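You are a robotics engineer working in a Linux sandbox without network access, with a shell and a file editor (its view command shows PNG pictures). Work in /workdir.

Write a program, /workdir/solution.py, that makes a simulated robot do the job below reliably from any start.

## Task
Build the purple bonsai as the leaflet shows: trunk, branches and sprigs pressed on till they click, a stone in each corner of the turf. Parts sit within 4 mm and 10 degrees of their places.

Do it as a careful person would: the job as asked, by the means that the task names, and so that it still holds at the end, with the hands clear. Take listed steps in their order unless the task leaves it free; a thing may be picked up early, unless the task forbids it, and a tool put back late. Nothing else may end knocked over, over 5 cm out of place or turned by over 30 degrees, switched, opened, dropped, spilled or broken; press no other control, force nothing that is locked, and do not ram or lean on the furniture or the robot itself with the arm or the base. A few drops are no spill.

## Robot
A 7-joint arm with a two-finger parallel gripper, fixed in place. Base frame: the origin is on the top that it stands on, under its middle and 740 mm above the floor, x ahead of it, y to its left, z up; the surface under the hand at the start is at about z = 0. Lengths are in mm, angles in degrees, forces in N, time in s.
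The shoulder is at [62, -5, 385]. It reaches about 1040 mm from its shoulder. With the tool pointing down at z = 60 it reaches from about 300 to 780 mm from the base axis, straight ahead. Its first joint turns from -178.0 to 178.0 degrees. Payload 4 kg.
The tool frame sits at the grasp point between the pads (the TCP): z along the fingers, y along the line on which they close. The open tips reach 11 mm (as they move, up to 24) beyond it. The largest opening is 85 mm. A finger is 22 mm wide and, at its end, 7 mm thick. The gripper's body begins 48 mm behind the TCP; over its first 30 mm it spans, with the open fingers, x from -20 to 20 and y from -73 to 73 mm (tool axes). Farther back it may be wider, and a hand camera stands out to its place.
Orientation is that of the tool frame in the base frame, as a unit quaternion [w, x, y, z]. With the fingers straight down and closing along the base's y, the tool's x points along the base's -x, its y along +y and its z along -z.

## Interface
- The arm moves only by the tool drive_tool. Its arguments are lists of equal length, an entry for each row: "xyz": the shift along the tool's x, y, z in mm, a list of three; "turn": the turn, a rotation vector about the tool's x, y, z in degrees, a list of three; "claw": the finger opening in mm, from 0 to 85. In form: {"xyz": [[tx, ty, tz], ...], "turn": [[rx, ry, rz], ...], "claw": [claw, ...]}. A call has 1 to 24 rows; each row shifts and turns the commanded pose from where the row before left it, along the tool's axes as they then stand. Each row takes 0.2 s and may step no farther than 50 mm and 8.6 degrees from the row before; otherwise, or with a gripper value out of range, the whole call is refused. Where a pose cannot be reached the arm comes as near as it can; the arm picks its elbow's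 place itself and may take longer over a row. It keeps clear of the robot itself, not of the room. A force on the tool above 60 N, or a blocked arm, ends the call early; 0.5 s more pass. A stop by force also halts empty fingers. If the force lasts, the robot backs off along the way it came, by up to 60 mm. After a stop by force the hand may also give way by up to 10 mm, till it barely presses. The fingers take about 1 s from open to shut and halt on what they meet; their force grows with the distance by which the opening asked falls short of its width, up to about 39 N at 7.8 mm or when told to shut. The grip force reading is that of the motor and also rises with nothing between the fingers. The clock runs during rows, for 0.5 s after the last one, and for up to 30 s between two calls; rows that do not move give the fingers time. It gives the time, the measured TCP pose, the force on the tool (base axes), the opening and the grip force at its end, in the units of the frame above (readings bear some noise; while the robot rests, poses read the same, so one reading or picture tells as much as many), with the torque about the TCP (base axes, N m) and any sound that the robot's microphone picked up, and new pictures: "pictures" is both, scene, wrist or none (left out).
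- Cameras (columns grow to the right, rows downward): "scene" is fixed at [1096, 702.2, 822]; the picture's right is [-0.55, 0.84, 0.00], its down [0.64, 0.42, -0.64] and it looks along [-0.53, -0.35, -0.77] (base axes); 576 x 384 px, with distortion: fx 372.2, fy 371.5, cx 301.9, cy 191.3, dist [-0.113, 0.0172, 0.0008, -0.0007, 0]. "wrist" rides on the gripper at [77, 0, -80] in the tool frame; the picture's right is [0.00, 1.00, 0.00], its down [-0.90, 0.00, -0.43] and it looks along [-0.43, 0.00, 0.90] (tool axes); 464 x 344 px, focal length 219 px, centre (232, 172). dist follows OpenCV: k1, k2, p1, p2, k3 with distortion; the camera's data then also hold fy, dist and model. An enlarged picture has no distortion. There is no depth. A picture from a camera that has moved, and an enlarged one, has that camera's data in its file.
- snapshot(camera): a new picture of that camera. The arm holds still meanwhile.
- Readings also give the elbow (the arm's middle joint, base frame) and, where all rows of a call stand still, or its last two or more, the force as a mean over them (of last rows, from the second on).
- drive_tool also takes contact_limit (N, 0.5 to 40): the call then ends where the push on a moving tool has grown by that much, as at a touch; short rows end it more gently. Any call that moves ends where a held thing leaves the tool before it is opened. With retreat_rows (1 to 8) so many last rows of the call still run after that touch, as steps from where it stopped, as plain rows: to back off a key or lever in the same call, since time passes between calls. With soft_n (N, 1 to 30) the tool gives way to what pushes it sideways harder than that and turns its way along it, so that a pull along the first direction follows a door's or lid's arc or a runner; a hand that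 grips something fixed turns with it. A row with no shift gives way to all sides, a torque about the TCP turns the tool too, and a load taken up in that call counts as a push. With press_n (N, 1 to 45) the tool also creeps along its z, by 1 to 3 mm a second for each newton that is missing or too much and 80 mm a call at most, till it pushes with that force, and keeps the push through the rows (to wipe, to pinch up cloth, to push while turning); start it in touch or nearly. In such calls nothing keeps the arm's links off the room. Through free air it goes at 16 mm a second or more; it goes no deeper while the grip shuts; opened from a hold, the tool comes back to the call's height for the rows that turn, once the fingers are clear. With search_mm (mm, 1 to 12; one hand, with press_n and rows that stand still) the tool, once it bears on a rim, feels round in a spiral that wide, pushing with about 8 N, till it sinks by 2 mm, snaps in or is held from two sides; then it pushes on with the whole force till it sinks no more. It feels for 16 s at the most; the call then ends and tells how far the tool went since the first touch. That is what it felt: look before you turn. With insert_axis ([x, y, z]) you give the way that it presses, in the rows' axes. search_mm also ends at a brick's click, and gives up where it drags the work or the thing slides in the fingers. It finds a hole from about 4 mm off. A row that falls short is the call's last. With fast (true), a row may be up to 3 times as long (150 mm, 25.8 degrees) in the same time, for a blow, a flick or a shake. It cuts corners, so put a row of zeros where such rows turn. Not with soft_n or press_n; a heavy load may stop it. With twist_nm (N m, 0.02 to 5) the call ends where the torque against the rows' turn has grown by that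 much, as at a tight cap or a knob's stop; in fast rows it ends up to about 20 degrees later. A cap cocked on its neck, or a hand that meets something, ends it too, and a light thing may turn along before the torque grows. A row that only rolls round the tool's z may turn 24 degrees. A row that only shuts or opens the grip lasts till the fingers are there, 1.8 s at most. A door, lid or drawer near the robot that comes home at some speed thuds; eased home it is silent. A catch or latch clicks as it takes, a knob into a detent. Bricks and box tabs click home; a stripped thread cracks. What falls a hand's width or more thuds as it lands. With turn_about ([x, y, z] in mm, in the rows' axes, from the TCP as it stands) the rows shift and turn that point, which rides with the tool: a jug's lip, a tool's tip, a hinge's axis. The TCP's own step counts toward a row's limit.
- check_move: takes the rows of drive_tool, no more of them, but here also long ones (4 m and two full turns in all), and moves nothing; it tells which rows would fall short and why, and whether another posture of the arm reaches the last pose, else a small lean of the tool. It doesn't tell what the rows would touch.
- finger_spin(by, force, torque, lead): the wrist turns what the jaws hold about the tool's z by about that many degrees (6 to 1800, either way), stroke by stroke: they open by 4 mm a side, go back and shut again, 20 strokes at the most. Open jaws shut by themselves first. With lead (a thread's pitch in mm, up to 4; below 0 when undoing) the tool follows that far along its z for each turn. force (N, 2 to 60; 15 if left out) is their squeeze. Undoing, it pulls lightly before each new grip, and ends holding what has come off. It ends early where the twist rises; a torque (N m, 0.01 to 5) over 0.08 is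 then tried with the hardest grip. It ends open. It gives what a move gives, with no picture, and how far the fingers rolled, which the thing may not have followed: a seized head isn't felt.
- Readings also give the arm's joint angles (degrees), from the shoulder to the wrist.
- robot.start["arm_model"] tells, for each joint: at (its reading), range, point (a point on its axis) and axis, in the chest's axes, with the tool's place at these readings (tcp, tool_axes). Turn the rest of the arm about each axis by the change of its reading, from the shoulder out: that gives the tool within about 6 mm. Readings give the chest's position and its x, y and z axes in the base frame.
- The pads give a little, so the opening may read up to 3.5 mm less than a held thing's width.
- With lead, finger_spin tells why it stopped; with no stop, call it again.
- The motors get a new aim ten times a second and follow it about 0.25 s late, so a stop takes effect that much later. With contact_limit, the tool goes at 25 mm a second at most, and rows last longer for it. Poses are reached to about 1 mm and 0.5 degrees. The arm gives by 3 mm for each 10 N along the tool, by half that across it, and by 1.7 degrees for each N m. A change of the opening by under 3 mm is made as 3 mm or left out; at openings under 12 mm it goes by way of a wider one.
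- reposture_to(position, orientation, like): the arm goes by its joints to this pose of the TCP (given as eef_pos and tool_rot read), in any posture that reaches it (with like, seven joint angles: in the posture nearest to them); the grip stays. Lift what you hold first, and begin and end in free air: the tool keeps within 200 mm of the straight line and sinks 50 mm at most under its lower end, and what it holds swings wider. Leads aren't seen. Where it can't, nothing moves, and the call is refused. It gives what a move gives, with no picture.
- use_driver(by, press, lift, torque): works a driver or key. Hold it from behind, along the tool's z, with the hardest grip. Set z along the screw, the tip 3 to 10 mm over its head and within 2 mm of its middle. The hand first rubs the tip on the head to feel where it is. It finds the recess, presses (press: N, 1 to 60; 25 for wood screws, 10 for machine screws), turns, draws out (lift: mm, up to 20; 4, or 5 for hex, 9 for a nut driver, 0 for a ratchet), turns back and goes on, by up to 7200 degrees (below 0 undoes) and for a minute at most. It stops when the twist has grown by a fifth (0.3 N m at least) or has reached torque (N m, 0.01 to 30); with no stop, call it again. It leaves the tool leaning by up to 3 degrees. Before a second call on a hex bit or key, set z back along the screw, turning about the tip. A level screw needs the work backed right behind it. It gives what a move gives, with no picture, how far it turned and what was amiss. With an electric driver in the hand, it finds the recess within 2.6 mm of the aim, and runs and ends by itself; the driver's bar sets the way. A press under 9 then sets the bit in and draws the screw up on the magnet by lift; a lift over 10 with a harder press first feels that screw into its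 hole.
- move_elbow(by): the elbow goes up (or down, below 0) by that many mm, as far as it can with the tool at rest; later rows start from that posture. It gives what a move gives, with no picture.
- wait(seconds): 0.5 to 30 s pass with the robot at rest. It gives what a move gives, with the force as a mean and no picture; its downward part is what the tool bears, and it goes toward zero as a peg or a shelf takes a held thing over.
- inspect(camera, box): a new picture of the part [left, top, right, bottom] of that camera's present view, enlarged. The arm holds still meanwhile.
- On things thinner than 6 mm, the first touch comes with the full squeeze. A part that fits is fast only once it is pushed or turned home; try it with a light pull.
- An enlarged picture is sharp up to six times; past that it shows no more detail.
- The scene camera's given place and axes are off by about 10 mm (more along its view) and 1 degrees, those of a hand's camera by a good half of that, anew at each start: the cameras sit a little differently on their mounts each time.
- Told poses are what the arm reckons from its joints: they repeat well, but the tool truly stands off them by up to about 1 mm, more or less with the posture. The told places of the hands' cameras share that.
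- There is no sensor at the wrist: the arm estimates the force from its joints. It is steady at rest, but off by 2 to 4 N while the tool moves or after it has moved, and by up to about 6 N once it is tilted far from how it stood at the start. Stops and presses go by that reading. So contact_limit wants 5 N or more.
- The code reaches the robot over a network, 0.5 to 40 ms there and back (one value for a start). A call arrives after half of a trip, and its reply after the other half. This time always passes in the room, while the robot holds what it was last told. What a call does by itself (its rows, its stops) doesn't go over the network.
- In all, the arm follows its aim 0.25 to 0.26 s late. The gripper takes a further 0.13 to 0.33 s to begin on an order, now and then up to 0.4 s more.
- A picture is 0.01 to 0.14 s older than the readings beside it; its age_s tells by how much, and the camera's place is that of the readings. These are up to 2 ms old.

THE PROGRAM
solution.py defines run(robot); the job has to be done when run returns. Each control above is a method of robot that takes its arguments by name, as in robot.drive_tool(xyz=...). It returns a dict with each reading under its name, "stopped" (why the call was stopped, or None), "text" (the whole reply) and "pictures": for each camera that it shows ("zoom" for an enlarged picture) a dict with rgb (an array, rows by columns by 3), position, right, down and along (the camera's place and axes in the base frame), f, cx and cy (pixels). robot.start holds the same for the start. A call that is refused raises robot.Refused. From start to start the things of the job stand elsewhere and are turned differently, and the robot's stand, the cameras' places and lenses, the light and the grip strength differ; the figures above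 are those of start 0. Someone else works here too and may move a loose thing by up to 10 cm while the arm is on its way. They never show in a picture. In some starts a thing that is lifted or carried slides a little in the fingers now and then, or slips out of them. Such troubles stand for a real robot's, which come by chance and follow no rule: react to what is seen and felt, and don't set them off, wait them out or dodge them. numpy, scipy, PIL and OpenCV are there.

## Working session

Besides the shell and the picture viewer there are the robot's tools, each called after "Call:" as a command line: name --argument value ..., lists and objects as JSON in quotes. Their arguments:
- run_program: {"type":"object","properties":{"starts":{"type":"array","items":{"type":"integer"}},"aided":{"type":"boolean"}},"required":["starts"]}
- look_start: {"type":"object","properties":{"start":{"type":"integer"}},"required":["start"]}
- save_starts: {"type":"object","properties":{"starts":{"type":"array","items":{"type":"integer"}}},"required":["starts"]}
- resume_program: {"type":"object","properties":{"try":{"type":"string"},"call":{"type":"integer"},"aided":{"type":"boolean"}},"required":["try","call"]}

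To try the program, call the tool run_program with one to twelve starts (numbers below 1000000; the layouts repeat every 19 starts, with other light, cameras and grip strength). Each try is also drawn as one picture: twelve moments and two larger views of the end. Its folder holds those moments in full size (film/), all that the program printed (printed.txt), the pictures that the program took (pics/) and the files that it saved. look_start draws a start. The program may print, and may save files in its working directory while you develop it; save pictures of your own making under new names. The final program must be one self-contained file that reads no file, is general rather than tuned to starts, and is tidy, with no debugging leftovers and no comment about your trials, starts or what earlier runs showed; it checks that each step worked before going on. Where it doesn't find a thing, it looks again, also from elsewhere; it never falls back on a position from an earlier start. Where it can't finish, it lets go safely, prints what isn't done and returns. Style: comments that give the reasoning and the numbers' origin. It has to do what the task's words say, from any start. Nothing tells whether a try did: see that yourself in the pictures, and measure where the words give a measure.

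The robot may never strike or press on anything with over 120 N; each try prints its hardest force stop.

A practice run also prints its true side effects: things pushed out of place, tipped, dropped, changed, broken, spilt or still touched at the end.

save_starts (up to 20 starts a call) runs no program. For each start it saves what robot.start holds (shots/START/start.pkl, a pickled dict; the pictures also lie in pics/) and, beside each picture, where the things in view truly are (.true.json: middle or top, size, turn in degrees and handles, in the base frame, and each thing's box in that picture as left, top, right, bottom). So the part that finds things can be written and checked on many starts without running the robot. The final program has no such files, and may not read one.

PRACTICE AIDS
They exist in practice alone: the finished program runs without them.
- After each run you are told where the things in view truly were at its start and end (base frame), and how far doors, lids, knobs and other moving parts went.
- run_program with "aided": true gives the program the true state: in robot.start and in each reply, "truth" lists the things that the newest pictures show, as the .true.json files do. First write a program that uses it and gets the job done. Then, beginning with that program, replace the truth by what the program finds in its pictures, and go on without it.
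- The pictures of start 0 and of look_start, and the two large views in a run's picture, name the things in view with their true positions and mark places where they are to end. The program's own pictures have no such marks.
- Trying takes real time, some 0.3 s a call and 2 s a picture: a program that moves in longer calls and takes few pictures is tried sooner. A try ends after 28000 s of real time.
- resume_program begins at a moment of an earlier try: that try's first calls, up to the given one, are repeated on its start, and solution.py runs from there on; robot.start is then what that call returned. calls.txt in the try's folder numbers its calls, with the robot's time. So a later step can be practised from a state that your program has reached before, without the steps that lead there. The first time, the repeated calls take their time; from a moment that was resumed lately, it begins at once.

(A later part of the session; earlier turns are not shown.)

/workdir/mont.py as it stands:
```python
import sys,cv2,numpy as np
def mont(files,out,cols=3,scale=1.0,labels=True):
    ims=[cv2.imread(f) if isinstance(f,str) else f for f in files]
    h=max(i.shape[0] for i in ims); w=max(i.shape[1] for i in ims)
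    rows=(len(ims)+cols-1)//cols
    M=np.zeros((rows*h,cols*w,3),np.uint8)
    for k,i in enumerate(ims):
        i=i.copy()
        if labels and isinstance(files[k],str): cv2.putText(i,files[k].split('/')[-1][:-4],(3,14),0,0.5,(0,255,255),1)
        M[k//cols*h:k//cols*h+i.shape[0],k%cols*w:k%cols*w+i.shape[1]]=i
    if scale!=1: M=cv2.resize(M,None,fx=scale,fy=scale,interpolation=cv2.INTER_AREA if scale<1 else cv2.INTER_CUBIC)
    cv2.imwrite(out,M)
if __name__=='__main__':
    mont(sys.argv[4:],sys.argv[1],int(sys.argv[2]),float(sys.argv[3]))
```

```bash
cd /workdir && cat src/39_limbs.py src/40_parts.py
```

```text
# ---------------------------------------------------------------- the parts
# All sizes were measured on the parts, by fitting these shapes to enlarged pictures from several sides; the places
# on the planter are those of the leaflet's view from above. A part's origin is the mouth of its socket, z is up.

# The limbs of the black parts, as chains of balls (x, y, z, radius).
TRUNK_LIMBS = [
    [(-3.4, -1.3, 41.5, 12.8), (-4.1, 2.3, 48.9, 12.3), (-3.1, 4.9, 56.5, 11.7), (-0.3, 5.3, 64.2, 11.1),
     (3, 3.3, 71.7, 10.4), (4.7, 0.2, 79.4, 9.6), (5.2, -2.8, 87.3, 9.1), (6.4, -5.1, 95.3, 8.9),
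     (4.5, -6.3, 103.1, 8.5), (2.3, -6.7, 111.8, 8.3), (1.3, -7.6, 120.5, 7.8), (-0.4, -8.1, 128.8, 7.4),
     (0, -9.4, 136.2, 6.4), (-0.3, -10.3, 143.8, 5), (-0.5, -11.2, 153.1, 4.4), (0.6, -12.8, 162.2, 3.9)],
    [(-2, 3, 59.7, 9.8), (6.8, 1.3, 59.8, 9.1), (15.5, 0, 60.1, 8.4), (24.1, -0.4, 61.6, 7.7),
     (32.7, -0.3, 63.8, 6.7), (40.9, 1.1, 67.3, 4.7), (48.7, 2.7, 71.5, 2.4)],
    [(0.1, 11, 63.1, 10.5), (2.1, 15.4, 69.1, 9.2), (2.5, 20.2, 75.1, 8.2), (0.8, 26, 80.2, 7.5),
     (-1.4, 32.7, 83.7, 7.1), (-2.3, 39, 88, 6.6), (-2.4, 45.3, 92.8, 6.1)],
    [(-5.5, -4.5, 41.4, 12.2), (-13.7, -2.5, 41.7, 10.7), (-21.8, -0.4, 41.9, 9.2), (-30.6, 0.8, 44.4, 7.5),
     (-38.6, 1.9, 48.7, 5.6)]]
LONG_LIMBS = [
    [(-5.4, -1.1, 21.3, 5.3), (1.6, -0.4, 26, 5.9), (9.1, -0.8, 30.5, 6.4), (17.7, -0.8, 33.8, 6.4),
     (26.6, 0, 35, 6.3), (34.7, -0.1, 36.3, 6.3), (43.3, -0.6, 35.1, 5.7), (51.9, -1.5, 33.4, 5.4),
     (59.7, -1.2, 30.9, 5.8), (68.2, -1.5, 28.9, 5.7), (77.8, -2.6, 28, 5.6), (87.4, -0.7, 27.3, 5.1),
     (95.2, -0.6, 29.8, 4.7), (101.2, 1.2, 34.3, 4.4)],
    [(41.3, 3.7, 34.3, 2.9), (45, 10.5, 35.7, 4), (49.9, 16.7, 37.7, 5), (53, 23.6, 40, 4.4),
     (55, 29.4, 44.1, 3.4), (58.2, 34.5, 49.3, 2.8)],
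    [(41.4, -2.3, 35.9, 4.2), (43.8, -9.4, 37.8, 4.3), (45.7, -17, 40.8, 4.3), (47.7, -23.3, 45.1, 3.5),
     (50.5, -29.9, 49.5, 3.2), (52.1, -35.7, 55.5, 3.4)]]
SHORT_LIMBS = [
    [(-0.2, -5, 24.5, 5.4), (6.1, -2.1, 28.6, 5.7), (13, -0.5, 32, 6), (21.1, -0.6, 33.4, 6.2),
     (30.5, -0.2, 32.2, 6.5), (39.7, -1, 31.4, 6.6), (47.5, -1.9, 28.7, 5.5), (56.1, -1.9, 27.7, 5),
     (64.4, -1.3, 24.7, 5), (73.5, -1, 23.9, 4.5), (80.3, -0.5, 27, 4.4), (85.1, 0.7, 33, 3.7)],
    [(33.2, -5.3, 32.6, 3.6), (33.8, -12.9, 35.2, 3.9), (34, -19.3, 38.7, 4.2), (37.4, -26.7, 42.7, 3.5),
     (40.2, -33, 48.7, 2.6)],
    [(32.5, 3.5, 32.4, 3.1), (33.1, 9.7, 35.9, 4.2), (36.2, 15.3, 39.2, 4.7), (38.5, 22.2, 43.3, 3.9),
     (40.6, 29.3, 47.8, 3.1), (42.8, 35.8, 53, 3.4)]]
FORKED_LIMBS = [
    [(-3.4, 3.7, 21.2, 6), (2.4, 0.8, 26.4, 6.4), (8.9, -0.6, 30.4, 6.6), (17.7, -1.7, 32.6, 6.4),
     (26.4, -1.3, 32.2, 5.9), (34.7, -2.1, 31.1, 5.9), (43.9, -2.3, 29.8, 5.4), (53.3, -2, 28.2, 4.9),
     (61.6, -0.7, 26.4, 4.4), (68.3, 1.2, 28.3, 4), (73, -1.5, 35.1, 3.5)],
    [(25.1, -10.5, 35.9, 4.2), (25.3, -15.8, 39, 4.8), (26.9, -22.9, 44.8, 4.1), (29.4, -29.4, 50, 3.6),
     (32, -34.3, 56.2, 3.3)],
    [(19.6, -3.3, 33.8, 5.2), (21.4, 4.8, 34.9, 4.3), (23.2, 12.6, 35.9, 3.7), (24.1, 19.7, 39.6, 3.5),
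     (25.5, 25.3, 45.7, 3.7), (27.7, 30.5, 52.9, 3.9)]]
# The stone's corners in tenths of a mm, fitted to its outlines from all sides. Its pointed end is at -x.
STONE_CORNERS = 0.1 * np.array([
    (61,-102,6), (-60,-99,11), (108,-68,12), (-107,67,14), (-103,-63,22), (148,86,51), (107,-117,52), (-145,82,55),
    (144,-82,55), (170,43,55), (-55,-130,56), (103,110,57), (-100,104,61), (-100,-103,61), (-162,0,67),
    (-176,-17,100), (-163,-50,100), (-140,79,100), (118,121,100), (153,92,100), (156,-95,100), (174,56,100),
    (177,-57,100), (182,-18,100), (-169,0,138), (0,131,140), (-165,-41,142), (168,-42,144), (-106,-114,146),
    (56,135,146), (-56,-135,147), (147,85,147), (107,118,148), (107,-117,148), (150,-88,150), (-57,90,176),
    (108,68,188), (-135,-24,190), (0,111,191), (61,101,192), (-110,-70,193), (110,-70,193), (-62,-103,196),
    (62,-103,196), (-73,0,214), (52,41,218), (53,-42,222), (-53,-42,223)])


PIN_LENGTH, PEG_LENGTH = 11.5, 13.0
ALL_ROUND = np.arange(0, 360, 15.0)


def drum_balls(x, y, low, high, radius):
    """Balls (x, y, z, radius) that fill an upright cylinder, for collision checks."""
    r = min(radius, (high - low) / 2, max(0.42 * radius, 4.0))
    levels = np.linspace(low + r, high - r, int((high - low - 2 * r) / r) + 2)
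    count = int(np.ceil(2 * np.pi * (radius - r) / r)) if radius - r > 2 else 0
    if count == 0:
        return np.array([[x, y, z, radius] for z in np.clip(levels, low + radius / 2, high - radius / 2)])
    middles = np.vstack([ring([x, y, z], radius - r, count) for z in levels] + [[x, y, low + r], [x, y, high - r]])
    return np.column_stack([middles, np.full(len(middles), r)])


def chain_balls(chain, spacing=4.0):
    chain = np.asarray(chain, float)
    along = np.r_[0, np.cumsum(norm(np.diff(chain[:, :3], axis=0)))]
    at = np.linspace(0, along[-1], int(along[-1] / spacing) + 2)
    return np.column_stack([np.interp(at, along, column) for column in chain.T])


def loop_balls(corners, radius, spacing):
    return chain_balls([(*corner, radius) for corner in (*corners, corners[0])], spacing)


def placed_balls(T, balls):
    return np.column_stack([apply(T, balls[:, :3]), balls[:, 3]])


def grips_on(middle, axis, width, cost, depths=(6, 13)):
    """Ways to pinch a cylinder: the closing line turned round its axis, the fingers leant about that line (at 0
    they point against the axis), their tips so deep past the middle. A slanting pad reaches deeper with its corner,
    so its tip may stay short. Rows of (tool pose, width, cost)."""
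    axis = unit(axis)
    first = frame_zy(-axis, EY if abs(axis[1]) < 0.9 else EX)
    grips = []
    for lean in np.arange(-120, 121, 15.0):  # no hand gets at a part's place from below
        across, along = abs(np.sin(np.radians(lean))), abs(np.cos(np.radians(lean)))
        for depth in depths:
            least = depth == min(depths)
            depth -= 9 * along * least * (across > 0.6)
            grips += [(pose(middle, rot(axis * turn) @ first @ rot([0, lean, 0])) @ pose([0, 0, depth - tip_depth(width)]),
                       width, cost + 0.4 * least) for turn in ALL_ROUND]
    return grips


def presses_on(top, width, turns, leans):
    """Ways to set the fingertips' lowest edge on a level face, with what stands on it (so wide) between them."""
    return [(pose(top, rot(turn * UP) @ rot(180 * EX) @ rot(lean * EY)) @ pose([11 * np.sign(lean), 0, -tip_depth(width)]),
             width, abs(lean) / 15) for turn in turns for lean in leans]


def columns(rows):
    return dict(zip(("tool", "width", "cost"), map(np.array, zip(*rows))))


class Kind:
    """A sort of part: its look, its bulk, and how to hold it. The `firm` grips serve to put it in its place, the
    `presses` to push it home from above. The `holds` (x, y, z, radius) are where it can be pinched anyhow, to lay
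    it down another way."""

    def __init__(self, name, shape, balls, firm=(), holds=(), presses=(), spare=12, pins=(), core=None, collars=()):
        self.name, self.shape, self.balls, self.spare, self.pins = name, shape, np.vstack(balls), spare, pins
        self.firm, self.presses, self.holds = columns(firm), columns(presses), np.array(holds, float)
        self.core, self.collars = core, dict(collars)
        self.middle = (self.balls[:, :3].min(0) + self.balls[:, :3].max(0)) / 2
        self.reach = np.max(norm(self.balls[:, :3] - self.middle) + self.balls[:, 3])

    @cached_property
    def grips(self):
        return self.pinches(*self.firm.values())

    def pinches(self, tools, widths, costs):
        """Those grips that really pinch the part, and whose hand clears it when coming in `spare` mm wider."""
        # Limbs are bent and knotty: the pads meet whatever stands out most between them.
        x, y, z = apply(inv(tools), self.balls[:, :3]).transpose(2, 0, 1)
        tip = tip_depth(widths)[:, None]
        aside = np.hypot(np.maximum(np.abs(x) - 11, 0), np.maximum(np.abs(z - tip + 19) - 19, 0))
        between_pads = (aside < self.balls[:, 3]) & (np.abs(y) < widths[:, None] / 2 + 8)
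        bulge = np.sqrt(np.maximum(self.balls[:, 3] ** 2 - aside ** 2, 0))
        high, low = np.where(between_pads, y + bulge, -99).max(1), np.where(between_pads, y - bulge, 99).min(1)
        knotty = high - low - widths
        tools = tools @ pose(np.outer((high + low) / 2 * (knotty > 1), EY))
        free = knotty < (9 if self is STONE else 6)
        widths = widths + 3 * np.ceil(np.maximum(knotty - 1, 0) / 3)
        for width in np.unique(widths[free]):
            rows = free & (widths == width)
            gaps = [gap_to_balls(tools[rows], width, self.balls, slice(2, None), most=5) + 1]
            gaps += [gap_to_balls(tools[rows] @ pose([0, 0, -back]), width + self.spare, self.balls, most=5)
                     for back in (0, 15, 30, 50)]
            free[rows] = np.min(gaps, 0) > 2.5
        return dict(tool=tools[free], width=widths[free], cost=(costs + 0.2 * np.maximum(knotty, 0))[free])

    @cached_property
    def rests(self):
        """The poses in which it lies on a level top at z = 0, its middle over the origin. They are the faces of its
        hull that have the centre of mass well inside. A sprig lies on its crown's side."""
        if self is STONE:
            return np.eye(4)[None]
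        if self is SPRIG:
            return pose([-30, 0, 21.5], rot(90 * EY) @ axis_turns(UP, np.array([0, 35, 145, 180, 215, 325])))
        corners = np.vstack([corners for _, corners in self.shape.pieces(np.array([1e4, 0, 0]))])
        centre = np.average(self.balls[:, :3], 0, self.balls[:, 3] ** 2)
        faces_down = []
        for plane in ConvexHull(corners).equations:
            T = pose(axes=frame_zy(-plane[:3], unit([0.31, 0.83, 0.47])).T)
            points = apply(T, corners - centre)
            feet = points[points[:, 2] < points[:, 2].min() + 0.5, :2]
            inside = -ConvexHull(feet, qhull_options="QJ").equations[:, 2].max() if len(feet) > 3 else 0
            if inside > 7 and -points[:, 2].min() < 42:  # with less it rolls off the socket's round edge
                faces_down.append((inside, shifted(T, np.r_[-apply(T, self.middle)[:2], -apply(T, corners)[:, 2].min()])))
        rests = []
        for _, T in sorted(faces_down, key=lambda face: -face[0]):
            if all(angle_between(T[2, :3], other[2, :3]) > 20 for other in rests):
                rests.append(T)
        return np.array(rests)

    @cached_property
    def propped(self):
        """On a bare top a branch rolls over. With its main limb on a board's edge it stands on its socket, leaning by
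        under 10 degrees. This is that pose, with the origin under the point that bears on the board."""
        for lean in np.arange(0, 15, 0.25):
            T = nudged(np.eye(4), [0, 0, 0, 0, lean, 0], 10.4 * EX)
            x, y, z, radius = min(placed_balls(T, chain_balls(self.shape.limbs[0])), key=lambda ball: ball[2] - ball[3])
            if z - radius < BOARD_TOP:
                return shifted(T, [-x, -y, 0])


def twig_solids(x, y, z):
    """A twig's end: a black cup with its top at z, and the green pin on it."""
    return [("green", drum(x, y, z, z + PIN_LENGTH, 2.35, count=16)), ("black", drum(x, y, z - 7.8, z, 4.35, 5.75, 16))]


def twig_balls(x, y, z):
    return np.vstack([chain_balls([(x, y, z, 2.4), (x, y, z + PIN_LENGTH - 2, 2.4)], 3), [x, y, z - 3.5, 6]])


def limb_holds(limbs):
    return [(*ball[:3], round(ball[3])) for limb in limbs for ball in chain_balls(limb, 9)[1:] if ball[3] > 3]


def branch_kind(name, colour, limbs, pins):
    """Held by its socket, a branch takes the press straight along the peg. Held by its main limb, it can only be set
    on the peg, and best with the socket near by and on the hand camera's side."""
    solids = [(colour, drum(0, 0, 0, 10.2, 10.37)), ("black", drum(0, 0, 10.2, 25, 10.15))]
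    balls = [drum_balls(0, 0, 0, 25, 10.3)] + [chain_balls(limb) for limb in limbs] + [twig_balls(*pin) for pin in pins]
    holds = limb_holds(limbs) + [(0, 0, z, 10.5) for z in (6, 10, 14, 18)] + [(x, y, z - 3, 5.5) for x, y, z in pins]
    firm = grips_on([0, 0, 15], UP, 21, 0)
    for before, ball, after in zip(*(np.array(limbs[0])[k:] for k in range(3))):
        if 15 < ball[0] < 62:
            firm += [(tool, width, cost + 2.0 * (tool[0, 0] > 0))
                     for tool, width, cost in grips_on(ball[:3], (after - before)[:3], 12, 2.5 + ball[0] / 30, (8,))]
    return Kind(name, Shape(solids + [s for pin in pins for s in twig_solids(*pin)], limbs), balls, firm, holds,
                presses_on([2, 0, 25], 13, (0, 180), np.arange(-18, 19, 3)), pins=pins, collars={colour: (0, 0, 5)})


# The tops of the trunk's collars, with the heading of the branch that goes on each; and its own pin.
STUBS = {"red": ((-40, 0, 62), 180), "yellow": ((42, 0, 82), 0), "blue": ((-2, 42, 102), 90)}
TRUNK_TIP = (0, -12, 166)


def trunk_kind():
    """It is held by its upper stem, as the planter's rim leaves no room at its foot. Held by a collar, it can only
    be set on its peg: a push so far off the axis would jam it."""
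    solids = [("black", drum(0, 0, 0, 39, 15.5))] + twig_solids(*TRUNK_TIP)
    balls = [drum_balls(0, 0, 0, 39, 15.5), twig_balls(*TRUNK_TIP)] + [chain_balls(limb) for limb in TRUNK_LIMBS]
    holds = limb_holds(TRUNK_LIMBS) + [(0, 0, z, 15.5) for z in (8, 16, 24, 32)] + [(*(TRUNK_TIP - 3 * UP), 5.5)]
    stem = np.array(TRUNK_LIMBS[0])
    firm = [grip for k in (7, 10, 11) for grip in grips_on(stem[k, :3], stem[k + 1, :3] - stem[k - 1, :3], round(2 * stem[k, 3]), 0)]
    for colour, ((x, y, z), _) in STUBS.items():
        solids += [(colour, drum(x, y, z - 7.9, z, 10.45)), ("black", drum(x, y, z - 12.9, z - 7.9, 7.5, 10.05)),
                   ("hidden", block((x - 4.3, x + 4.3), (y - 4.3, y + 4.3), (z, z + PEG_LENGTH)))]  # mirrors its surroundings
        balls += [drum_balls(x, y, z - 10, z, 10.45), drum_balls(x, y, z, z + PEG_LENGTH, 5)]
        holds += 2 * [(x, y, z - 4, 10.5)] + [(x, y, z + 6, 4.5)]
        firm += grips_on([x, y, z - 4], UP, 21, 2.5, depths=(7, 12))
    return Kind("trunk", Shape(solids, TRUNK_LIMBS), balls, firm, holds, presses_on(TRUNK_TIP, 5, ALL_ROUND, (-15, 0, 15)),
                pins=[TRUNK_TIP], collars={colour: top - 4 * UP for colour, (top, _) in STUBS.items()})


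CROWN = np.array([0, 0, 43.0])  # the middle of a sprig's crown, which is 42 mm thick and 36 mm long


def sprig_shape(squeeze=1.0, bush=1.0):
    """The smooth stem is what can be measured; the ragged crown only hides it. A grip flattens the stem too (along y)."""
    crown = [ring(CROWN + bush * z * UP, bush * radius, 16) for z, radius in ((-22, 12), (-15, 22), (0, 26), (15, 21), (22, 9))]
    return Shape([("lilac", drum(0, 0, 0, 22, 5.9) * [1, squeeze, 1]), ("hidden", drum(0, 0, 21, 28, 6.5, count=12)), ("leaves", np.vstack(crown))])


def sprig_kind():
    # Only a stem that leans toward the hand camera is seen past the crown.
    firm = [(tool, width, cost + 2.0 * np.clip(1 + tool[2, 0] / 0.4, 0, 1) + 1.0 * (tool[2, 2] > 0.1))
            for tool, width, cost in grips_on(CROWN, UP, 42, 0, depths=(8, 14))]
    return Kind("sprig", sprig_shape(), [drum_balls(0, 0, 24, 60, 21.5), drum_balls(0, 0, 0, 26, 6)], firm,
                [(0, 0, 35, 21), (*CROWN, 21), (0, 0, 51, 21), (0, 0, 8, 6)], presses_on([0, 0, 60], 0, ALL_ROUND, (-40, -20, 0, 20, 40)), spare=14)


def stone_kind():
    balls = [[x, y, 10, 10] for x in (-7, 0, 7) for y in (-3.3, 3.3)]
    # From above, as tilted pads would roll it. Across, it is widest 14 mm up, so the fingertips may stay above its
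    # middle and clear the rim in a corner of the turf. Along, it is widest in the middle and squirts out of such a grip.
    firm = [(pose([0, 0, 10], rot(turn * UP) @ rot(180 * EX) @ rot(lean * EY)) @ pose([0, 0, depth - abs(lean) / 15 - tip_depth(width)]),
             width, cost + abs(lean) / 30)
            for turns, width, depth, cost in (((0, 180), 27, 2, 0), ((0, 180), 27, -1, 4), ((90, 270), 35, 3.5, 1))
            for turn in turns for lean in (-30, -15, 0, 15, 30)]
    return Kind("stone", Shape([("stone", STONE_CORNERS)]), [balls], firm, [(0, 0, 10, 13.5)], spare=9)


def rounded(a, b, radius, z):
    """The outline of a level rectangle with half sides a and b and round corners."""
    return np.vstack([[sx * (a - radius), sy * (b - radius), z] + radius * heading(np.arange(0, 91, 15.0) + 90 * quarter)
                      for quarter, (sx, sy) in enumerate([(1, 1), (-1, 1), (-1, -1), (1, -1)])])


# The planter's origin is the middle of its foot; its label faces -y, and the peg stands 10 mm left of the middle.
TURF, RIM = 56.0, 73.7
TRUNK_SEAT = pose([-10, 0, 64.6])
STONE_PLACES = [pose([x, y, TURF]) for x in (-74, 74) for y in (-34, 34)]


def planter_kind():
    lip = np.vstack([rounded(113, 68.1, 12.6, RIM), rounded(114.7, 69.8, 14.3, RIM - 1.7), rounded(114.7, 69.8, 14.3, 58.4)])
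    pot = np.vstack([rounded(108, 63, 14, 58.4), rounded(100, 55, 14, 0)])
    shape = Shape([("white", lip), ("hidden", pot), ("grey", drum(-10, 0, 64.4, 64.6, 19.2))])
    walls = [loop_balls(rounded(110.4, 65.4, 10, RIM - 4.5), 4.6, 5), loop_balls(rounded(108.5, 63.5, 10, 60), 6.3, 8)]
    return Kind("planter", shape, walls + [drum_balls(-10, 0, 52, 64.6, 19.2), drum_balls(-10, 0, 64, 82, 7.5)],
                core=block((-108, 108), (-63, 63), (0, TURF - 1)))


def board_kind(name, a, b, pegs, radius):
    """A board 14 mm thick with half sides a and b, and pegs 13 mm high. Its edges are faint, hence 2 mm more bulk."""
    core = block((-a, a), (-b, b), (0, BOARD_TOP))
    balls = [loop_balls(block((5 - a, a - 5), (5 - b, b - 5), [7])[[0, 1, 3, 2]], 7, 6)]
    balls += [[[x, y, z, radius] for z in (17, 23)] for x, y in pegs]
    return Kind(name, Shape([]), balls, pins=[(x, y, BOARD_TOP + 4) for x, y in pegs], core=core)


BOARD_TOP = 14.0
BOARDS = [board_kind("sprig board", 100, 135, block((-75, 0, 75), (-112.5, -37.5, 37.5, 112.5), [0])[:, :2], 4),
          board_kind("branch board", 115, 150, [(-76, 85), (65, 75), (30, -6), (-33, -121)], 8)]


PLANTER, STONE, TRUNK, SPRIG = planter_kind(), stone_kind(), trunk_kind(), sprig_kind()
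BRANCHES = {
    "red": branch_kind("long branch", "red", LONG_LIMBS, [(100, 0, 44), (57, 34, 56), (52, -34, 62)]),
    "yellow": branch_kind("short branch", "yellow", SHORT_LIMBS, [(84, 0, 42), (40, -34, 54), (42, 34, 60)]),
    "blue": branch_kind("forked branch", "blue", FORKED_LIMBS, [(72, 0, 44), (26, 31, 58), (30, -31, 62)])}


class Part(Body):
    def __init__(self, kind, at, play=(4, 4, 4, 6, 6, 6)):
        super().__init__(kind.shape, at, play, pivot=kind.middle)
        self.kind, self.views = kind, []
        self.tried, self.failures = [], 0  # the grips that have failed on it, and how often it has as a whole

    @property
    def on_peg(self):
        """Whether it stands upright on a board."""
        return self.kind is not STONE and self.pose[2, 2] > 0.99 and abs(self.pose[2, 3] - BOARD_TOP) < 5

    @property
    def middle(self):
        return apply(self.pose, self.kind.middle)

    def is_at(self, other):
        """Whether two finds of a kind must be one and the same thing. A sprig's stem may have been mistaken."""
        heart = CROWN if self.kind is SPRIG else self.kind.middle
        return norm(apply(self.pose - other.pose, heart)) < 25

    @property
    def balls(self):
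        return placed_balls(self.pose, self.kind.balls)
```

```bash
cd /workdir && cat src/70_find.py src/72_find_parts.py
```

```text
# ---------------------------------------------------------------- finding things
# A thing is first found by probes, points that should (weight > 0) or should not show a colour; then its outline is fitted.

def probe_score(poses, probes, views):
    return sum(weight * view.probe(colour, apply(poses, points)).mean(-1) for view in views for colour, points, weight in probes)


def climb(poses, rate, play, pivot=np.zeros(3), seeds=8, rounds=7, tries=50):
    """Betters the best of these poses by ever smaller random steps. Returns poses and scores, the best first."""
    random = np.random.default_rng(0)
    scores = np.concatenate([rate(poses[k:k + 4000]) for k in range(0, len(poses), 4000)])
    poses = poses[np.argsort(-scores)[:seeds]]
    for k in range(rounds):
        six = random.normal(size=(len(poses), tries, 6)) * play * 0.7 ** k
        six[:, 0] = 0
        turns = rot(six[..., 3:].reshape(-1, 3)).reshape(len(poses), tries, 3, 3) @ poses[:, None, :3, :3]
        tried = pose(apply(poses, pivot)[:, None] + six[..., :3] - turns @ pivot, turns)
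        scores = rate(tried.reshape(-1, 4, 4)).reshape(len(poses), tries)
        poses, scores = tried[np.arange(len(poses)), scores.argmax(1)], scores.max(1)
    order = np.argsort(-scores)
    return poses[order], scores[order]


def distinct(poses, count, mm, degrees):
    """The first few poses that differ from each other."""
    kept = []
    for T in poses:
        if len(kept) < count and all(np.any(np.greater(gap(T, other), (mm, degrees))) for other in kept):
            kept.append(T)
    return kept


def level_poses(places, turn_step):
    """Upright poses at each of these places, turned every way."""
    turns = axis_turns(UP, np.arange(0, 360, turn_step))
    return pose(np.reshape(places, (-1, 1, 3)), turns).reshape(-1, 4, 4)


def around(place, reach, step):
    ticks = np.arange(-reach, reach + 1, step)
    return place + block(ticks, ticks, [0])


def sheet(across, up):
    """Points on the leaflet, which leans back by 30 degrees. Its origin is the middle of its lower edge; it faces -y."""
    return block(across, [0], up) @ np.array([EX, EY, heading(90, 60)])


def edge_probes(points, outward, steps):
    """Wood on the inside of an edge, and none outside it."""
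    return [("wood", np.vstack([points + side * step * np.asarray(outward) for step in steps]), -0.5 * side) for side in (-1, 1)]


# The leaflet is 421 x 306 mm and stands about 460 mm behind the table's front edge, nearly square to it.
LEAFLET_PROBES = [("white", sheet(np.linspace(-196, 196, 9), np.linspace(16, 294, 7)), 1.0),
                  ("white", np.vstack([sheet((-226, 226), np.linspace(0, 306, 7)), sheet(np.linspace(-210, 210, 9), (-12, 322))]), -0.7),
                  *edge_probes(block(np.linspace(-450, 450, 13), [-460], [0]), -EY, (25, 45, 70))]
# The table is 1280 x 700 mm. Its origin is the middle of its front edge; the robot stands at its +x end.
TABLE_HALF, TABLE_DEPTH = 640.0, 700.0
TABLE_PROBES = [*edge_probes(block(np.linspace(-600, 600, 25), [0], [0]), -EY, (4, 10, 20, 40)),
                *edge_probes(block([TABLE_HALF], np.linspace(30, 250, 6), [0]), EX, (8, 20, 50, 100)),
                *edge_probes(block([-TABLE_HALF], np.linspace(30, 600, 12), [0]), -EX, (8, 20, 50, 100))]
PLANTER_PROBES = [("green", block(np.linspace(-88, 88, 8), (-42, -26, 26, 42), [60]), 1.0),
                  ("white", np.vstack([block(np.linspace(-100, 100, 9), (-65.5, 65.5), [RIM]), block((-110.5, 110.5), (-40, 0, 40), [RIM])]), 1.0),
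                  ("green", rounded(125, 80, 20, RIM), -0.5)]
DISC_PROBES = [("green", block((-25, -21, -17), (-6, 0, 6), [64.6]), -1.0), ("green", block((17, 21, 25), (-6, 0, 6), [62]), 1.0)]


def find_planter(views):
    """Near one of the largest green patches. Its two ends are not told apart yet."""
    places = [place * [1, 1, 0] for view in views for place in view.on_level(view.blobs("green", 60)[0][:4], 60)
              if 200 < norm(place[:2]) < 1000]
    if not places:
        return None
    poses, scores = climb(level_poses([around(place, 30, 15) for place in places], 12),
                          lambda T: probe_score(T, PLANTER_PROBES, views), np.array([10, 10, 0, 0, 0, 6]), seeds=16, rounds=9)
    return poses[0] if scores[0] > 1.2 else None


def find_leaflet(views, planter):
    """It stands within 400 mm of the planter and faces it."""
    poses = level_poses(around(planter[:3, 3] * [1, 1, 0], 400, 40), 8)
    seen_from_it = apply(inv(poses), planter[:3, 3])
    poses = poses[(seen_from_it[:, 1] < -60) & (seen_from_it[:, 1] > -460)]
    poses, scores = climb(poses, lambda T: probe_score(T, LEAFLET_PROBES, views), np.array([25, 25, 0, 0, 0, 4]), seeds=16, rounds=9)
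    return poses[0] if scores[0] > 0.8 else None


def find_table(views, leaflet):
    poses = leaflet @ pose(block(np.arange(-300, 301, 30), np.arange(-500, -420, 15), [0]))
    return climb(poses, lambda T: probe_score(T, TABLE_PROBES, views), np.array([20, 20, 0, 0, 0, 4]), rounds=9)[0][0]


def calibrate_scene(view, planter):
    """The scene camera's true pose: first by the planter's coarse place in its picture, then by its outline."""
    seen = climb(planter @ pose(around(np.zeros(3), 60, 15)), lambda T: probe_score(T, PLANTER_PROBES, [view]),
                 np.array([10, 10, 0, 0, 0, 2]))[0][0]
    view.pose, view.play = shifted(view.pose, (planter - seen)[:3, 3]), SCENE_DOUBT
    body = Body(PLANTER.shape, planter)
    fit([body], [view], (12, 8, 5, 3, 2, 1.2, 0.8))
    log("scene match", body.match)  # DEV
    return view.fitted if body.match > 0.4 else None


def pallor_step(view, inner, outer, full):
    """How much paler the outer points look than the inner ones, from -1 to 1."""
    seen = (view.probe("open", inner) > 0.99) & (view.probe("open", outer) > 0.99)
    return np.clip((view.probe("pallor", outer) - view.probe("pallor", inner)) / full, -1, 1) * seen


def find_board(kind, views, places):
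    """A board is told from the table by its slightly warmer colour. Its stripes mimic edges, so the steel pegs decide."""
    a, b = kind.core[-1, :2]
    ticks = np.linspace(-0.9, 0.9, 10)
    edge = np.vstack([block((-a, a), b * ticks, [BOARD_TOP]), block(a * ticks, (-b, b), [BOARD_TOP])])
    outward = np.where(np.abs(edge) >= [a, b, 99], np.sign(edge), 0)
    pegs = np.array(kind.pins)

    def steps(T, inner, outer, full):
        inner, outer = apply(T, inner), apply(T, outer)
        return np.array([pallor_step(view, inner, outer, full) * (np.abs(view.probe("pallor", outer) - 0.62) < 0.3)
                         * (view.probe("pallor", inner) > 0.3) * (view.probe("lilac", inner) < 0) for view in views])

    def rate(T, widths, peg_weight):
        score = np.mean([steps(T, edge - w * outward, edge + w * outward, 0.06).mean((0, 2)) for w in widths], 0)
        if peg_weight:
            spots = np.minimum(*(np.abs(steps(T, pegs, pegs + side * EY, 0.12)) for side in (-14, 14)))
            score += peg_weight * spots.mean((0, 2))
        return score

    poses = level_poses(places, 10)
    poses = climb(poses[poses[:, 1, 0] >= 0], lambda T: rate(T, (8, 18, 35), 0), np.array([10, 10, 0, 0, 0, 4]), seeds=40, rounds=4, tries=30)[0]
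    turns = axis_turns(UP, np.add.outer((0, 180), np.arange(-6, 7, 2)).ravel())
    near = pose(block(np.arange(-40, 41, 4), np.arange(-8, 9, 4), [0])[:, None], turns).reshape(-1, 4, 4)
    poses = np.vstack([T @ near for T in distinct(poses, 3, 25, 7)])
    poses, scores = climb(poses, lambda T: rate(T, (3, 8), 1), np.array([3, 3, 0, 0, 0, 1]), seeds=20, rounds=5, tries=30)
    log(kind.name, poses[0, :2, 3], "score %.2f" % scores[0])  # DEV
    return Part(kind, poses[0]) if scores[0] > 0.2 else None


def pick_peaks(points, votes, views, radius, need):
    """The points that most views vote for (views x points). Each one that is taken explains the votes along its rays."""
    peaks = []
    while True:
        total = np.where((votes > 0.4).sum(0) >= need, votes.sum(0), -np.inf)
        if not len(total) or total.max() < 0.6 * need:
            return peaks
        peak = points[total.argmax()]
        peaks.append(peak)
        for row, view in zip(votes, views):
            behind = norm(np.cross(points - peak, unit(peak - view.pose[:3, 3]))) < radius
            row[behind] = np.minimum(row[behind], 0)
        votes[:, norm(points - peak) < 1.2 * radius] = -1


def facing(view, points, radius, count):
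    """Round each point, a ring that faces the camera."""
    axes = frame_zy(points - view.pose[:3, 3], view.pose[:3, 1])
    return points[:, None] + ring([0, 0, 0], radius, count) @ np.swapaxes(axes, 1, 2)


def open_mean(view, values, points):
    """The mean over those points that are not hidden; it fades if most of them are."""
    return values.sum(-1) / np.maximum(view.probe("open", points).sum(-1), 0.55 * points.shape[-2])


def crown_votes(view, points):
    inner, outer = np.concatenate([facing(view, points, 8, 4), facing(view, points, 18, 12)], 1), facing(view, points, 29, 12)
    return open_mean(view, view.probe("lilac", inner), inner) - 0.5 * np.maximum(view.probe("purple", outer), 0).mean(-1)


STEM_PROBES = np.vstack([ring([0, 0, z], 3, 4) for z in (3, 8, 13)])


def find_sprigs(views, places):
    """Crowns first (lying, propped up or standing), then the way each stem points."""
    points = (places[:, None] + np.outer((21, 32, 43), UP)).reshape(-1, 3)
    points = points[sum(view.probe("lilac", points) > 0 for view in views) >= min(2, len(views))]
    votes = np.array([crown_votes(view, points) for view in views]).reshape(len(views), -1)
    sprigs = [pose_sprig(views, crown, np.unique(places[norm((places - crown)[:, :2]) < 25, 2]))
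              for crown in pick_peaks(points, votes, views, 27, min(2, len(views)))]
    sprigs.sort(key=lambda sprig: -sprig.match * sprig.seen)
    return [sprig for k, sprig in enumerate(sprigs) if not any(sprig.is_at(better) for better in sprigs[:k])]


def pose_sprig(views, crown, levels):
    """Its crown is a drum, so it nearly always lies flat on one of these levels, or stands on either end."""

    def rate(T):
        stem = apply(T, STEM_PROBES)
        score = -0.3 * np.maximum(2 + levels[0] - stem[..., 2].min(-1), 0) - 0.3 * np.maximum(16 + levels[0] - apply(T, CROWN)[:, 2], 0)
        for view in views:
            beyond = view.probe("stem", apply(T, ring([0, 0, -7], 3, 4))).mean(-1)
            in_sight = norm(np.cross(T[:, :3, 2], unit(crown - view.pose[:3, 3]))) > 0.7
            in_sight |= T[:, :3, 2] @ (crown - view.pose[:3, 3]) > 0
            shown = (view.probe("lilac", stem) + view.probe("stem", stem)).mean(-1) - 0.3 * beyond
            score += 2 * crown_votes(view, apply(T, CROWN)) + np.where(in_sight, shown, np.minimum(shown + 1, 1))
        return score / len(views)

    def best(stems, heights, play, handicap=0.0):
        """The probes only come near: a clear outline of the stem counts as well."""
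        axes = frame_zy(stems, unit([0.31, 0.83, 0.47]))
        poses = np.vstack([pose(np.r_[crown[:2], z] - axes @ CROWN, axes) for z in heights])
        poses, scores = climb(poses, rate, np.array(play), CROWN, seeds=6, tries=40)
        sprig = Part(SPRIG, poses[0], np.maximum(0.6 * np.array(play), 0.3))
        fit([sprig], nearest, (4, 3, 2, 1.2, 0.8))
        return scores[0] + sprig.match * min(sprig.seen / 20, 1) - handicap, sprig

    nearest = sorted((view for view in views if view.probe("open", crown[None])[0] > 0.5),
                     key=lambda view: norm(view.pose[:3, 3] - crown) / view.focal[0])[:4]
    azimuths = np.arange(0, 360, 10)
    ways = [best(heading(azimuths), levels + 21, [3, 3, 0, 0, 0, 10]), best([UP], levels + 43, [3, 3, 0, 0, 0, 0]),
            best([-UP], levels + 17, [3, 3, 0, 0, 0, 0]),
            best(np.vstack([heading(azimuths, e) for e in (-35, 0, 35)]), [crown[2]], [3, 3, 4, 10, 10, 10], 0.45)]
    DEV["sprig"] = [w[0] for w in ways]  # DEV
    return max(ways, key=lambda way: way[0])[1]


def stone_votes(view, points):
    inner, outer = facing(view, points, 6.5, 10), facing(view, points, 23, 10)
    return np.minimum(-open_mean(view, pallor_step(view, inner, outer, 0.1), outer), open_mean(view, view.probe("white", inner), inner))


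def find_stones(views, places):
    points = places + 10 * UP
    points = points[sum(view.probe("white", points) > 0 for view in views) >= min(2, len(views))]
    votes = np.array([stone_votes(view, points) for view in views]).reshape(len(views), -1)
    return [pose_stone(views, middle - 10 * UP) for middle in pick_peaks(points, votes, views, 20, min(2, len(views)))]


def pose_stone(views, foot):
    """The votes follow the lit side and may be 8 mm off. The steepest views show the cleanest outline."""
    views = [view for view in views if view.probe("open", foot[None] + 10 * UP)[0] > 0.5]
    views = sorted(views, key=lambda view: -unit(view.pose[:3, 3] - foot)[2])[:3]
    rough = Part(STONE, pose(foot), (8, 8, 0.1, 0.1, 0.1, 40))
    fit([rough], views, (12, 10, 8, 6, 5))
    stones = [Part(STONE, rough.pose @ T, (3, 3, 0.1, 0.3, 0.3, 25)) for T in level_poses([0, 0, 0], 45)]
    for stone in stones:
        fit([stone], views, (5, 4, 3, 2, 1.2, 0.8))
    return max(stones, key=lambda stone: stone.match)


@lru_cache(None)
def probes_of(kind):
    """Rows of colour, points, weight, and the leeway in mm that a collar's far side calls for."""
    black = np.vstack([limb[::2, :3] for limb in kind.shape.limbs] + [[0, 0, 16], [0, 0, 22]])
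    return [("black", black, 2.0, 0), ("green", np.array(kind.pins) + 6 * UP, 0.35 * len(kind.pins), 2),
            *((colour, np.array([middle], float), 0.5, 12) for colour, middle in kind.collars.items())]


def black_score(kind, poses, views, leeway):
    """A collar that is not seen may just be hidden by the part itself, so that counts little against a pose."""
    score = 0
    for colour, points, weight, more in probes_of(kind):
        points = apply(poses, points)
        for view in views:
            score += weight * np.maximum(view.probe(colour, points, leeway + more), -0.3 if colour in kind.collars else -1).mean(-1)
    return score / len(views)


def find_spots(views, colour, level, allowed):
    """Places where the views agree on a small patch of this colour; collars may show in one view only."""
    spots = [(view, view.blobs(colour)[0][:40]) for view in views]
    points = np.vstack([view.on_level(pixels, level + z) for view, pixels in spots for z in range(4, 110, 5)])
    points = points[allowed(points)]
    points = points[np.all([view.probe("black", points, 40) + view.probe("open", points) > -0.2 for view in views], 0)]
    votes = np.array([np.maximum(view.probe(colour, points, 8), -0.1) for view in views]).reshape(len(views), -1)
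    return pick_peaks(points, votes, views, 12, min(2 if colour == "green" else 1, len(views)))[:14 if colour == "green" else 3]


ANY_TURN = Rotation.random(2000, random_state=0).as_matrix()


def black_candidates(kind, views, spots, level, allowed):
    """Hangs the part by its pins and collars on the spots of their colours, turned every way, and fits the best poses."""

    def rate(T, leeway):
        lowest = (apply(T, kind.balls[::5, :3])[..., 2] - kind.balls[::5, 3]).min(-1) - level  # it lies there or on a board
        return black_score(kind, T, views, leeway) - 0.04 * np.maximum(np.abs(lowest - 7) - 7 - leeway / 2, 0)

    hooks = [("green", pin + 6 * UP) for pin in kind.pins] + list(kind.collars.items())
    poses = [pose(place - ANY_TURN @ hook, ANY_TURN) for colour, hook in hooks for place in spots[colour]]
    if not poses:
        return []
    poses = np.vstack(poses)
    lowest = apply(poses, np.array([[0, 0, 10], *kind.pins]))[..., 2].min(-1) - level
    poses = poses[(lowest > -8) & (lowest < 50) & allowed(apply(poses, kind.middle))]
    parts = []
    while len(poses) and len(parts) < 12 and not any(part.match > 0.5 for part in parts):
        best = climb(poses, lambda T: rate(T, 20), np.array([4, 4, 4, 8, 8, 8]), kind.middle, seeds=100, rounds=4, tries=25)[0]
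        best = climb(best, lambda T: rate(T, 5), np.array([3, 3, 3, 4, 4, 4]), kind.middle, seeds=40, rounds=6, tries=30)[0]
        for T in distinct(best, 4, 15, 15):
            parts.append(part := Part(kind, T))
            fit([part], views, (5, 4, 3, 2, 1.2, 0.8))
            if 0.2 < part.match < 0.45:  # it may not have got all the way
                fit([part], views, (5, 4, 3, 2, 1.2, 0.8))
            part.rank = part.match + 0.3 * rate(part.pose[None], 5)[0]
            poses = poses[norm(apply(poses, kind.middle) - part.middle) > 80]  # a like part or a dark corner may have drawn the search
    log(kind.name, [(round(p.rank, 2), round(p.match, 2), p.middle.round()) for p in parts])  # DEV
    return [part for part in parts if part.match > 0.33]


def find_black_parts(kinds, views, level, allowed):
    """The branches are much alike, so each place goes to the kind that fits it best."""
    spots = {colour: find_spots(views, colour, level, allowed) for colour in {"green"}.union(*(kind.collars for kind in kinds))}
    found = []
    for part in sorted((part for kind in kinds for part in black_candidates(kind, views, spots, level, allowed)), key=lambda p: -p.rank):
        if all(other.kind is not part.kind and not overlap(part, other) for other in found):
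            found.append(part)
    return found


def overlap(a, b):
    return (cKDTree(a.balls[:, :3]).query(b.balls[:, :3])[0] < 7).mean() > 0.15


def hold_play(kind):
    """How far from where it was pinched a part is mostly found. A crown rolls, a stone's flat sides keep it level."""
    return np.array({SPRIG: [2, 0.8, 2, 3, 5, 3], STONE: [1, 0.8, 1, 1.5, 2, 5]}.get(kind, [1.2, 0.8, 1.2, 3, 5, 3]), float)


def presence(part, views):
    """From -1 to 1, how well the views show a part where it is thought to be."""
    if part.kind is STONE:
        twin = Part(STONE, part.pose, (1, 1, 0.5, 1, 1, 3))
        fit([twin], views)
        return 2 * twin.match - 0.6
    if part.kind is SPRIG:
        return np.mean([crown_votes(view, apply(part.pose, CROWN)[None])[0] for view in views])
    points = apply(part.pose, probes_of(part.kind)[0][1])
    return np.mean([open_mean(view, view.probe("black", points, 6), points) for view in views])


def swung_poses(held, view, pinch):
    """Pinched by a twig or a collar, a black part may swing round by 40 degrees. These poses suit its colours best."""
    six = np.random.default_rng(0).normal(size=(3000, 6)) * [2, 1, 2, 15, 25, 15]
    pivot, turns = apply(inv(held.pose), pinch), rot(six[:, 3:]) @ held.pose[:3, :3]

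    def rate(T):
        return black_score(held.kind, view.tool @ T, [view], 4) - 0.03 * norm((apply(T, pivot) - pinch) * [1, 3, 1])

    poses = climb(pose(pinch + six[:, :3] - turns @ pivot, turns), rate, np.array([2, 1, 2, 4, 4, 4]), pivot, seeds=60, rounds=5, tries=30)[0]
    return distinct(poses, 8, 6, 10)


def find_in_hand(held, view, opening):
    """The pads centre a part, but it may roll between them, turn or slide. If it is not found near where it is
    thought to be, fits start from farther and farther off."""
    kind, play, pinch = held.kind, hold_play(held.kind), np.array([0, 0, tip_depth(opening) - 9])
    if kind is SPRIG:
        held.shape = sprig_shape(min(opening / 40, 1))
        held.pose = pose(held.pose[:3, 3], frame_zy(held.pose[:3, 2], EY))
        pinch = apply(held.pose, CROWN)
    if kind is STONE and opening < 29:  # it has turned its narrow side to the pads
        across = held.pose[:3, 1] * np.sign(held.pose[1, 1])
        held.pose = nudged(held.pose, np.r_[0, -held.middle[1], 0, np.degrees(np.cross(across, EY))], held.middle)
    random, trials = np.random.default_rng(0), []
    for count, scatter in ((1, 0), (8, 1), (20, 2)):
        starts = [nudged(held.pose, six, pinch) for six in scatter * random.normal(size=(count, 6)) * play * [1.5, 0.4, 1.5, 1.7, 1.7, 1.7]]
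        if scatter == 1 and kind in BLACK_KINDS:
            starts += swung_poses(held, view, pinch)
        for start in starts:
            trial = Body(held.shape, start, max(1, scatter) * play, True, apply(inv(start), pinch))
            fit([trial], [view], (6, 5, 4, 3, 2, 1.2, 0.8, 0.6))
            moved = np.r_[apply(trial.pose @ inv(held.pose), pinch) - pinch, rotvec(trial.pose[:3, :3] @ held.pose[:3, :3].T)] / play
            filled = view.probe("stem", apply(trial.placed(view), STEM_PROBES)).mean() if kind is SPRIG else 1  # or it lies on leaves
            trials.append((trial.match * min(trial.seen / 14, 1) - 0.015 * norm(moved) - 2 * max(0.3 - filled, 0), trial))
        score, best = max(trials, key=lambda trial: trial[0])
        if score > (0.65 if kind is SPRIG else 0.5):
            break
    log("   in hand tries", len(trials), "score %.2f" % score)  # DEV
    if score > 0.25:
        held.pose, held.pivot = best.pose, best.pivot
    held.match, held.seen = best.match, best.seen
    return score > 0.25



def find_stem(scene, held, eye):
    """Slides the end of a held sprig's stem along the line of sight from another eye, till its outline parts stem
    colour from the rest in the scene camera's picture. Returns that shift, or None. Nothing counts as hidden here,
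    as the rough shape of the hand would often cover a stem that does show."""
    view, at = copy(scene), held.placed(scene)
    view.screens, view.masks = [], {}
    o = outline(view, [Body(Shape([("lilac", held.shape.solids[0][1])]), at)], 2)
    if o is None:
        return None
    low, sight = apply(inv(at), o["point"])[:, 2] < 9, unit(at[:3, 3] - eye)
    along, aside = block(np.arange(-12, 12.1, 0.4), (-1.2, 0, 1.2), [0]).T[:2]
    shifts = np.outer(along, sight) + np.outer(aside, unit(np.cross(sight, at[:3, 3] - view.pose[:3, 3])))
    pixels, depth = view.project(o["point"][low] + shifts[:, None])
    score = stem_step(view, pixels, view.focal[0] / depth[..., None] * o["normal"][low]).mean(1) / 2 - 0.03 * np.abs(aside)
    k = np.argmax(score - 0.01 * np.abs(along))
    return along[k] * sight if score[k] > 0.4 else None
```

```bash
cd /workdir && grep -n "ndimage\|least_squares\|wrap(" src/*.py dev.py exp/state.py | head; cat tmp/lint.py; cat tmp/ed.py; awk 'length>140 && !/# DEV$/ {print FILENAME": "FNR": "length}' src/*.py
```

```text
src/00_head.py:7:from scipy import ndimage
src/00_head.py:8:from scipy.optimize import least_squares
src/00_head.py:85:def wrap(angle):
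import ast,sys,builtins,symtable,re
s=open('solution.py').read(); t=symtable.symtable(s,'s','exec'); tree=ast.parse(s)
top={x.get_name() for x in t.get_symbols() if x.is_assigned() or x.is_imported() or x.is_namespace()}
used=set()
def walk(t):
    for x in t.get_symbols():
        if x.is_referenced() and (x.is_global() or t.get_type()=='module'): used.add(x.get_name())
    for c in t.get_children(): walk(c)
walk(t)
print('undefined',used-top-set(dir(builtins))); print('unused',top-used)
attrs={n.attr for n in ast.walk(tree) if isinstance(n,ast.Attribute) and isinstance(n.ctx,ast.Load)}
stored={n.attr for n in ast.walk(tree) if isinstance(n,ast.Attribute) and isinstance(n.ctx,ast.Store)}
meths={f.name for c in ast.walk(tree) if isinstance(c,ast.ClassDef) for f in c.body if isinstance(f,ast.FunctionDef)}
print('unused methods/attrs',(meths|stored)-attrs)
selfattrs={n.attr for n in ast.walk(tree) if isinstance(n,ast.Attribute) and isinstance(n.value,ast.Name) and n.value.id in('self','arm','step','held','part','kind')}
print('unknown attrs',selfattrs-stored-meths)
for f in ast.walk(tree):
    if isinstance(f,ast.FunctionDef):
        st={n.id for n in ast.walk(f) if isinstance(n,ast.Name) and isinstance(n.ctx,ast.Store)}; ld={n.id for n in ast.walk(f) if isinstance(n,ast.Name) and isinstance(n.ctx,ast.Load)}
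        un=(st|{a.arg for a in f.args.args})-ld-{'_','self'}
        if un: print('unused local',f.name,un)
def sub(path, old, new, count=1):
    path=[p for p in __import__('glob').glob('/workdir/src/'+path+'*')][0] if path[0].isdigit() else path
    s=open(path).read(); assert s.count(old)>=1, (path, old); assert count==0 or s.count(old)==1,(path,'twice',old); open(path,'w').write(s.replace(old,new))
def between(path, first, last, new):
    path=[p for p in __import__('glob').glob('/workdir/src/'+path+'*')][0] if path[0].isdigit() else path
    s=open(path).read(); a=s.index(first); b=s.index(last,a) if last else len(s); open(path,'w').write(s[:a]+new+s[b:])
src/20_vision.py: 47: 147
src/20_vision.py: 202: 142
src/40_parts.py: 187: 148
src/40_parts.py: 195: 148
src/50_plan.py: 135: 143
src/50_plan.py: 140: 147
src/70_find.py: 64: 147
src/72_find_parts.py: 28: 145
src/72_find_parts.py: 238: 142
src/80_bench.py: 7: 144
src/80_bench.py: 60: 148
src/80_bench.py: 62: 146
src/80_bench.py: 83: 164
src/80_bench.py: 146: 141
src/80_bench.py: 236: 143
src/80_bench.py: 250: 142
src/85_hold.py: 78: 148
src/90_job.py: 203: 141
```

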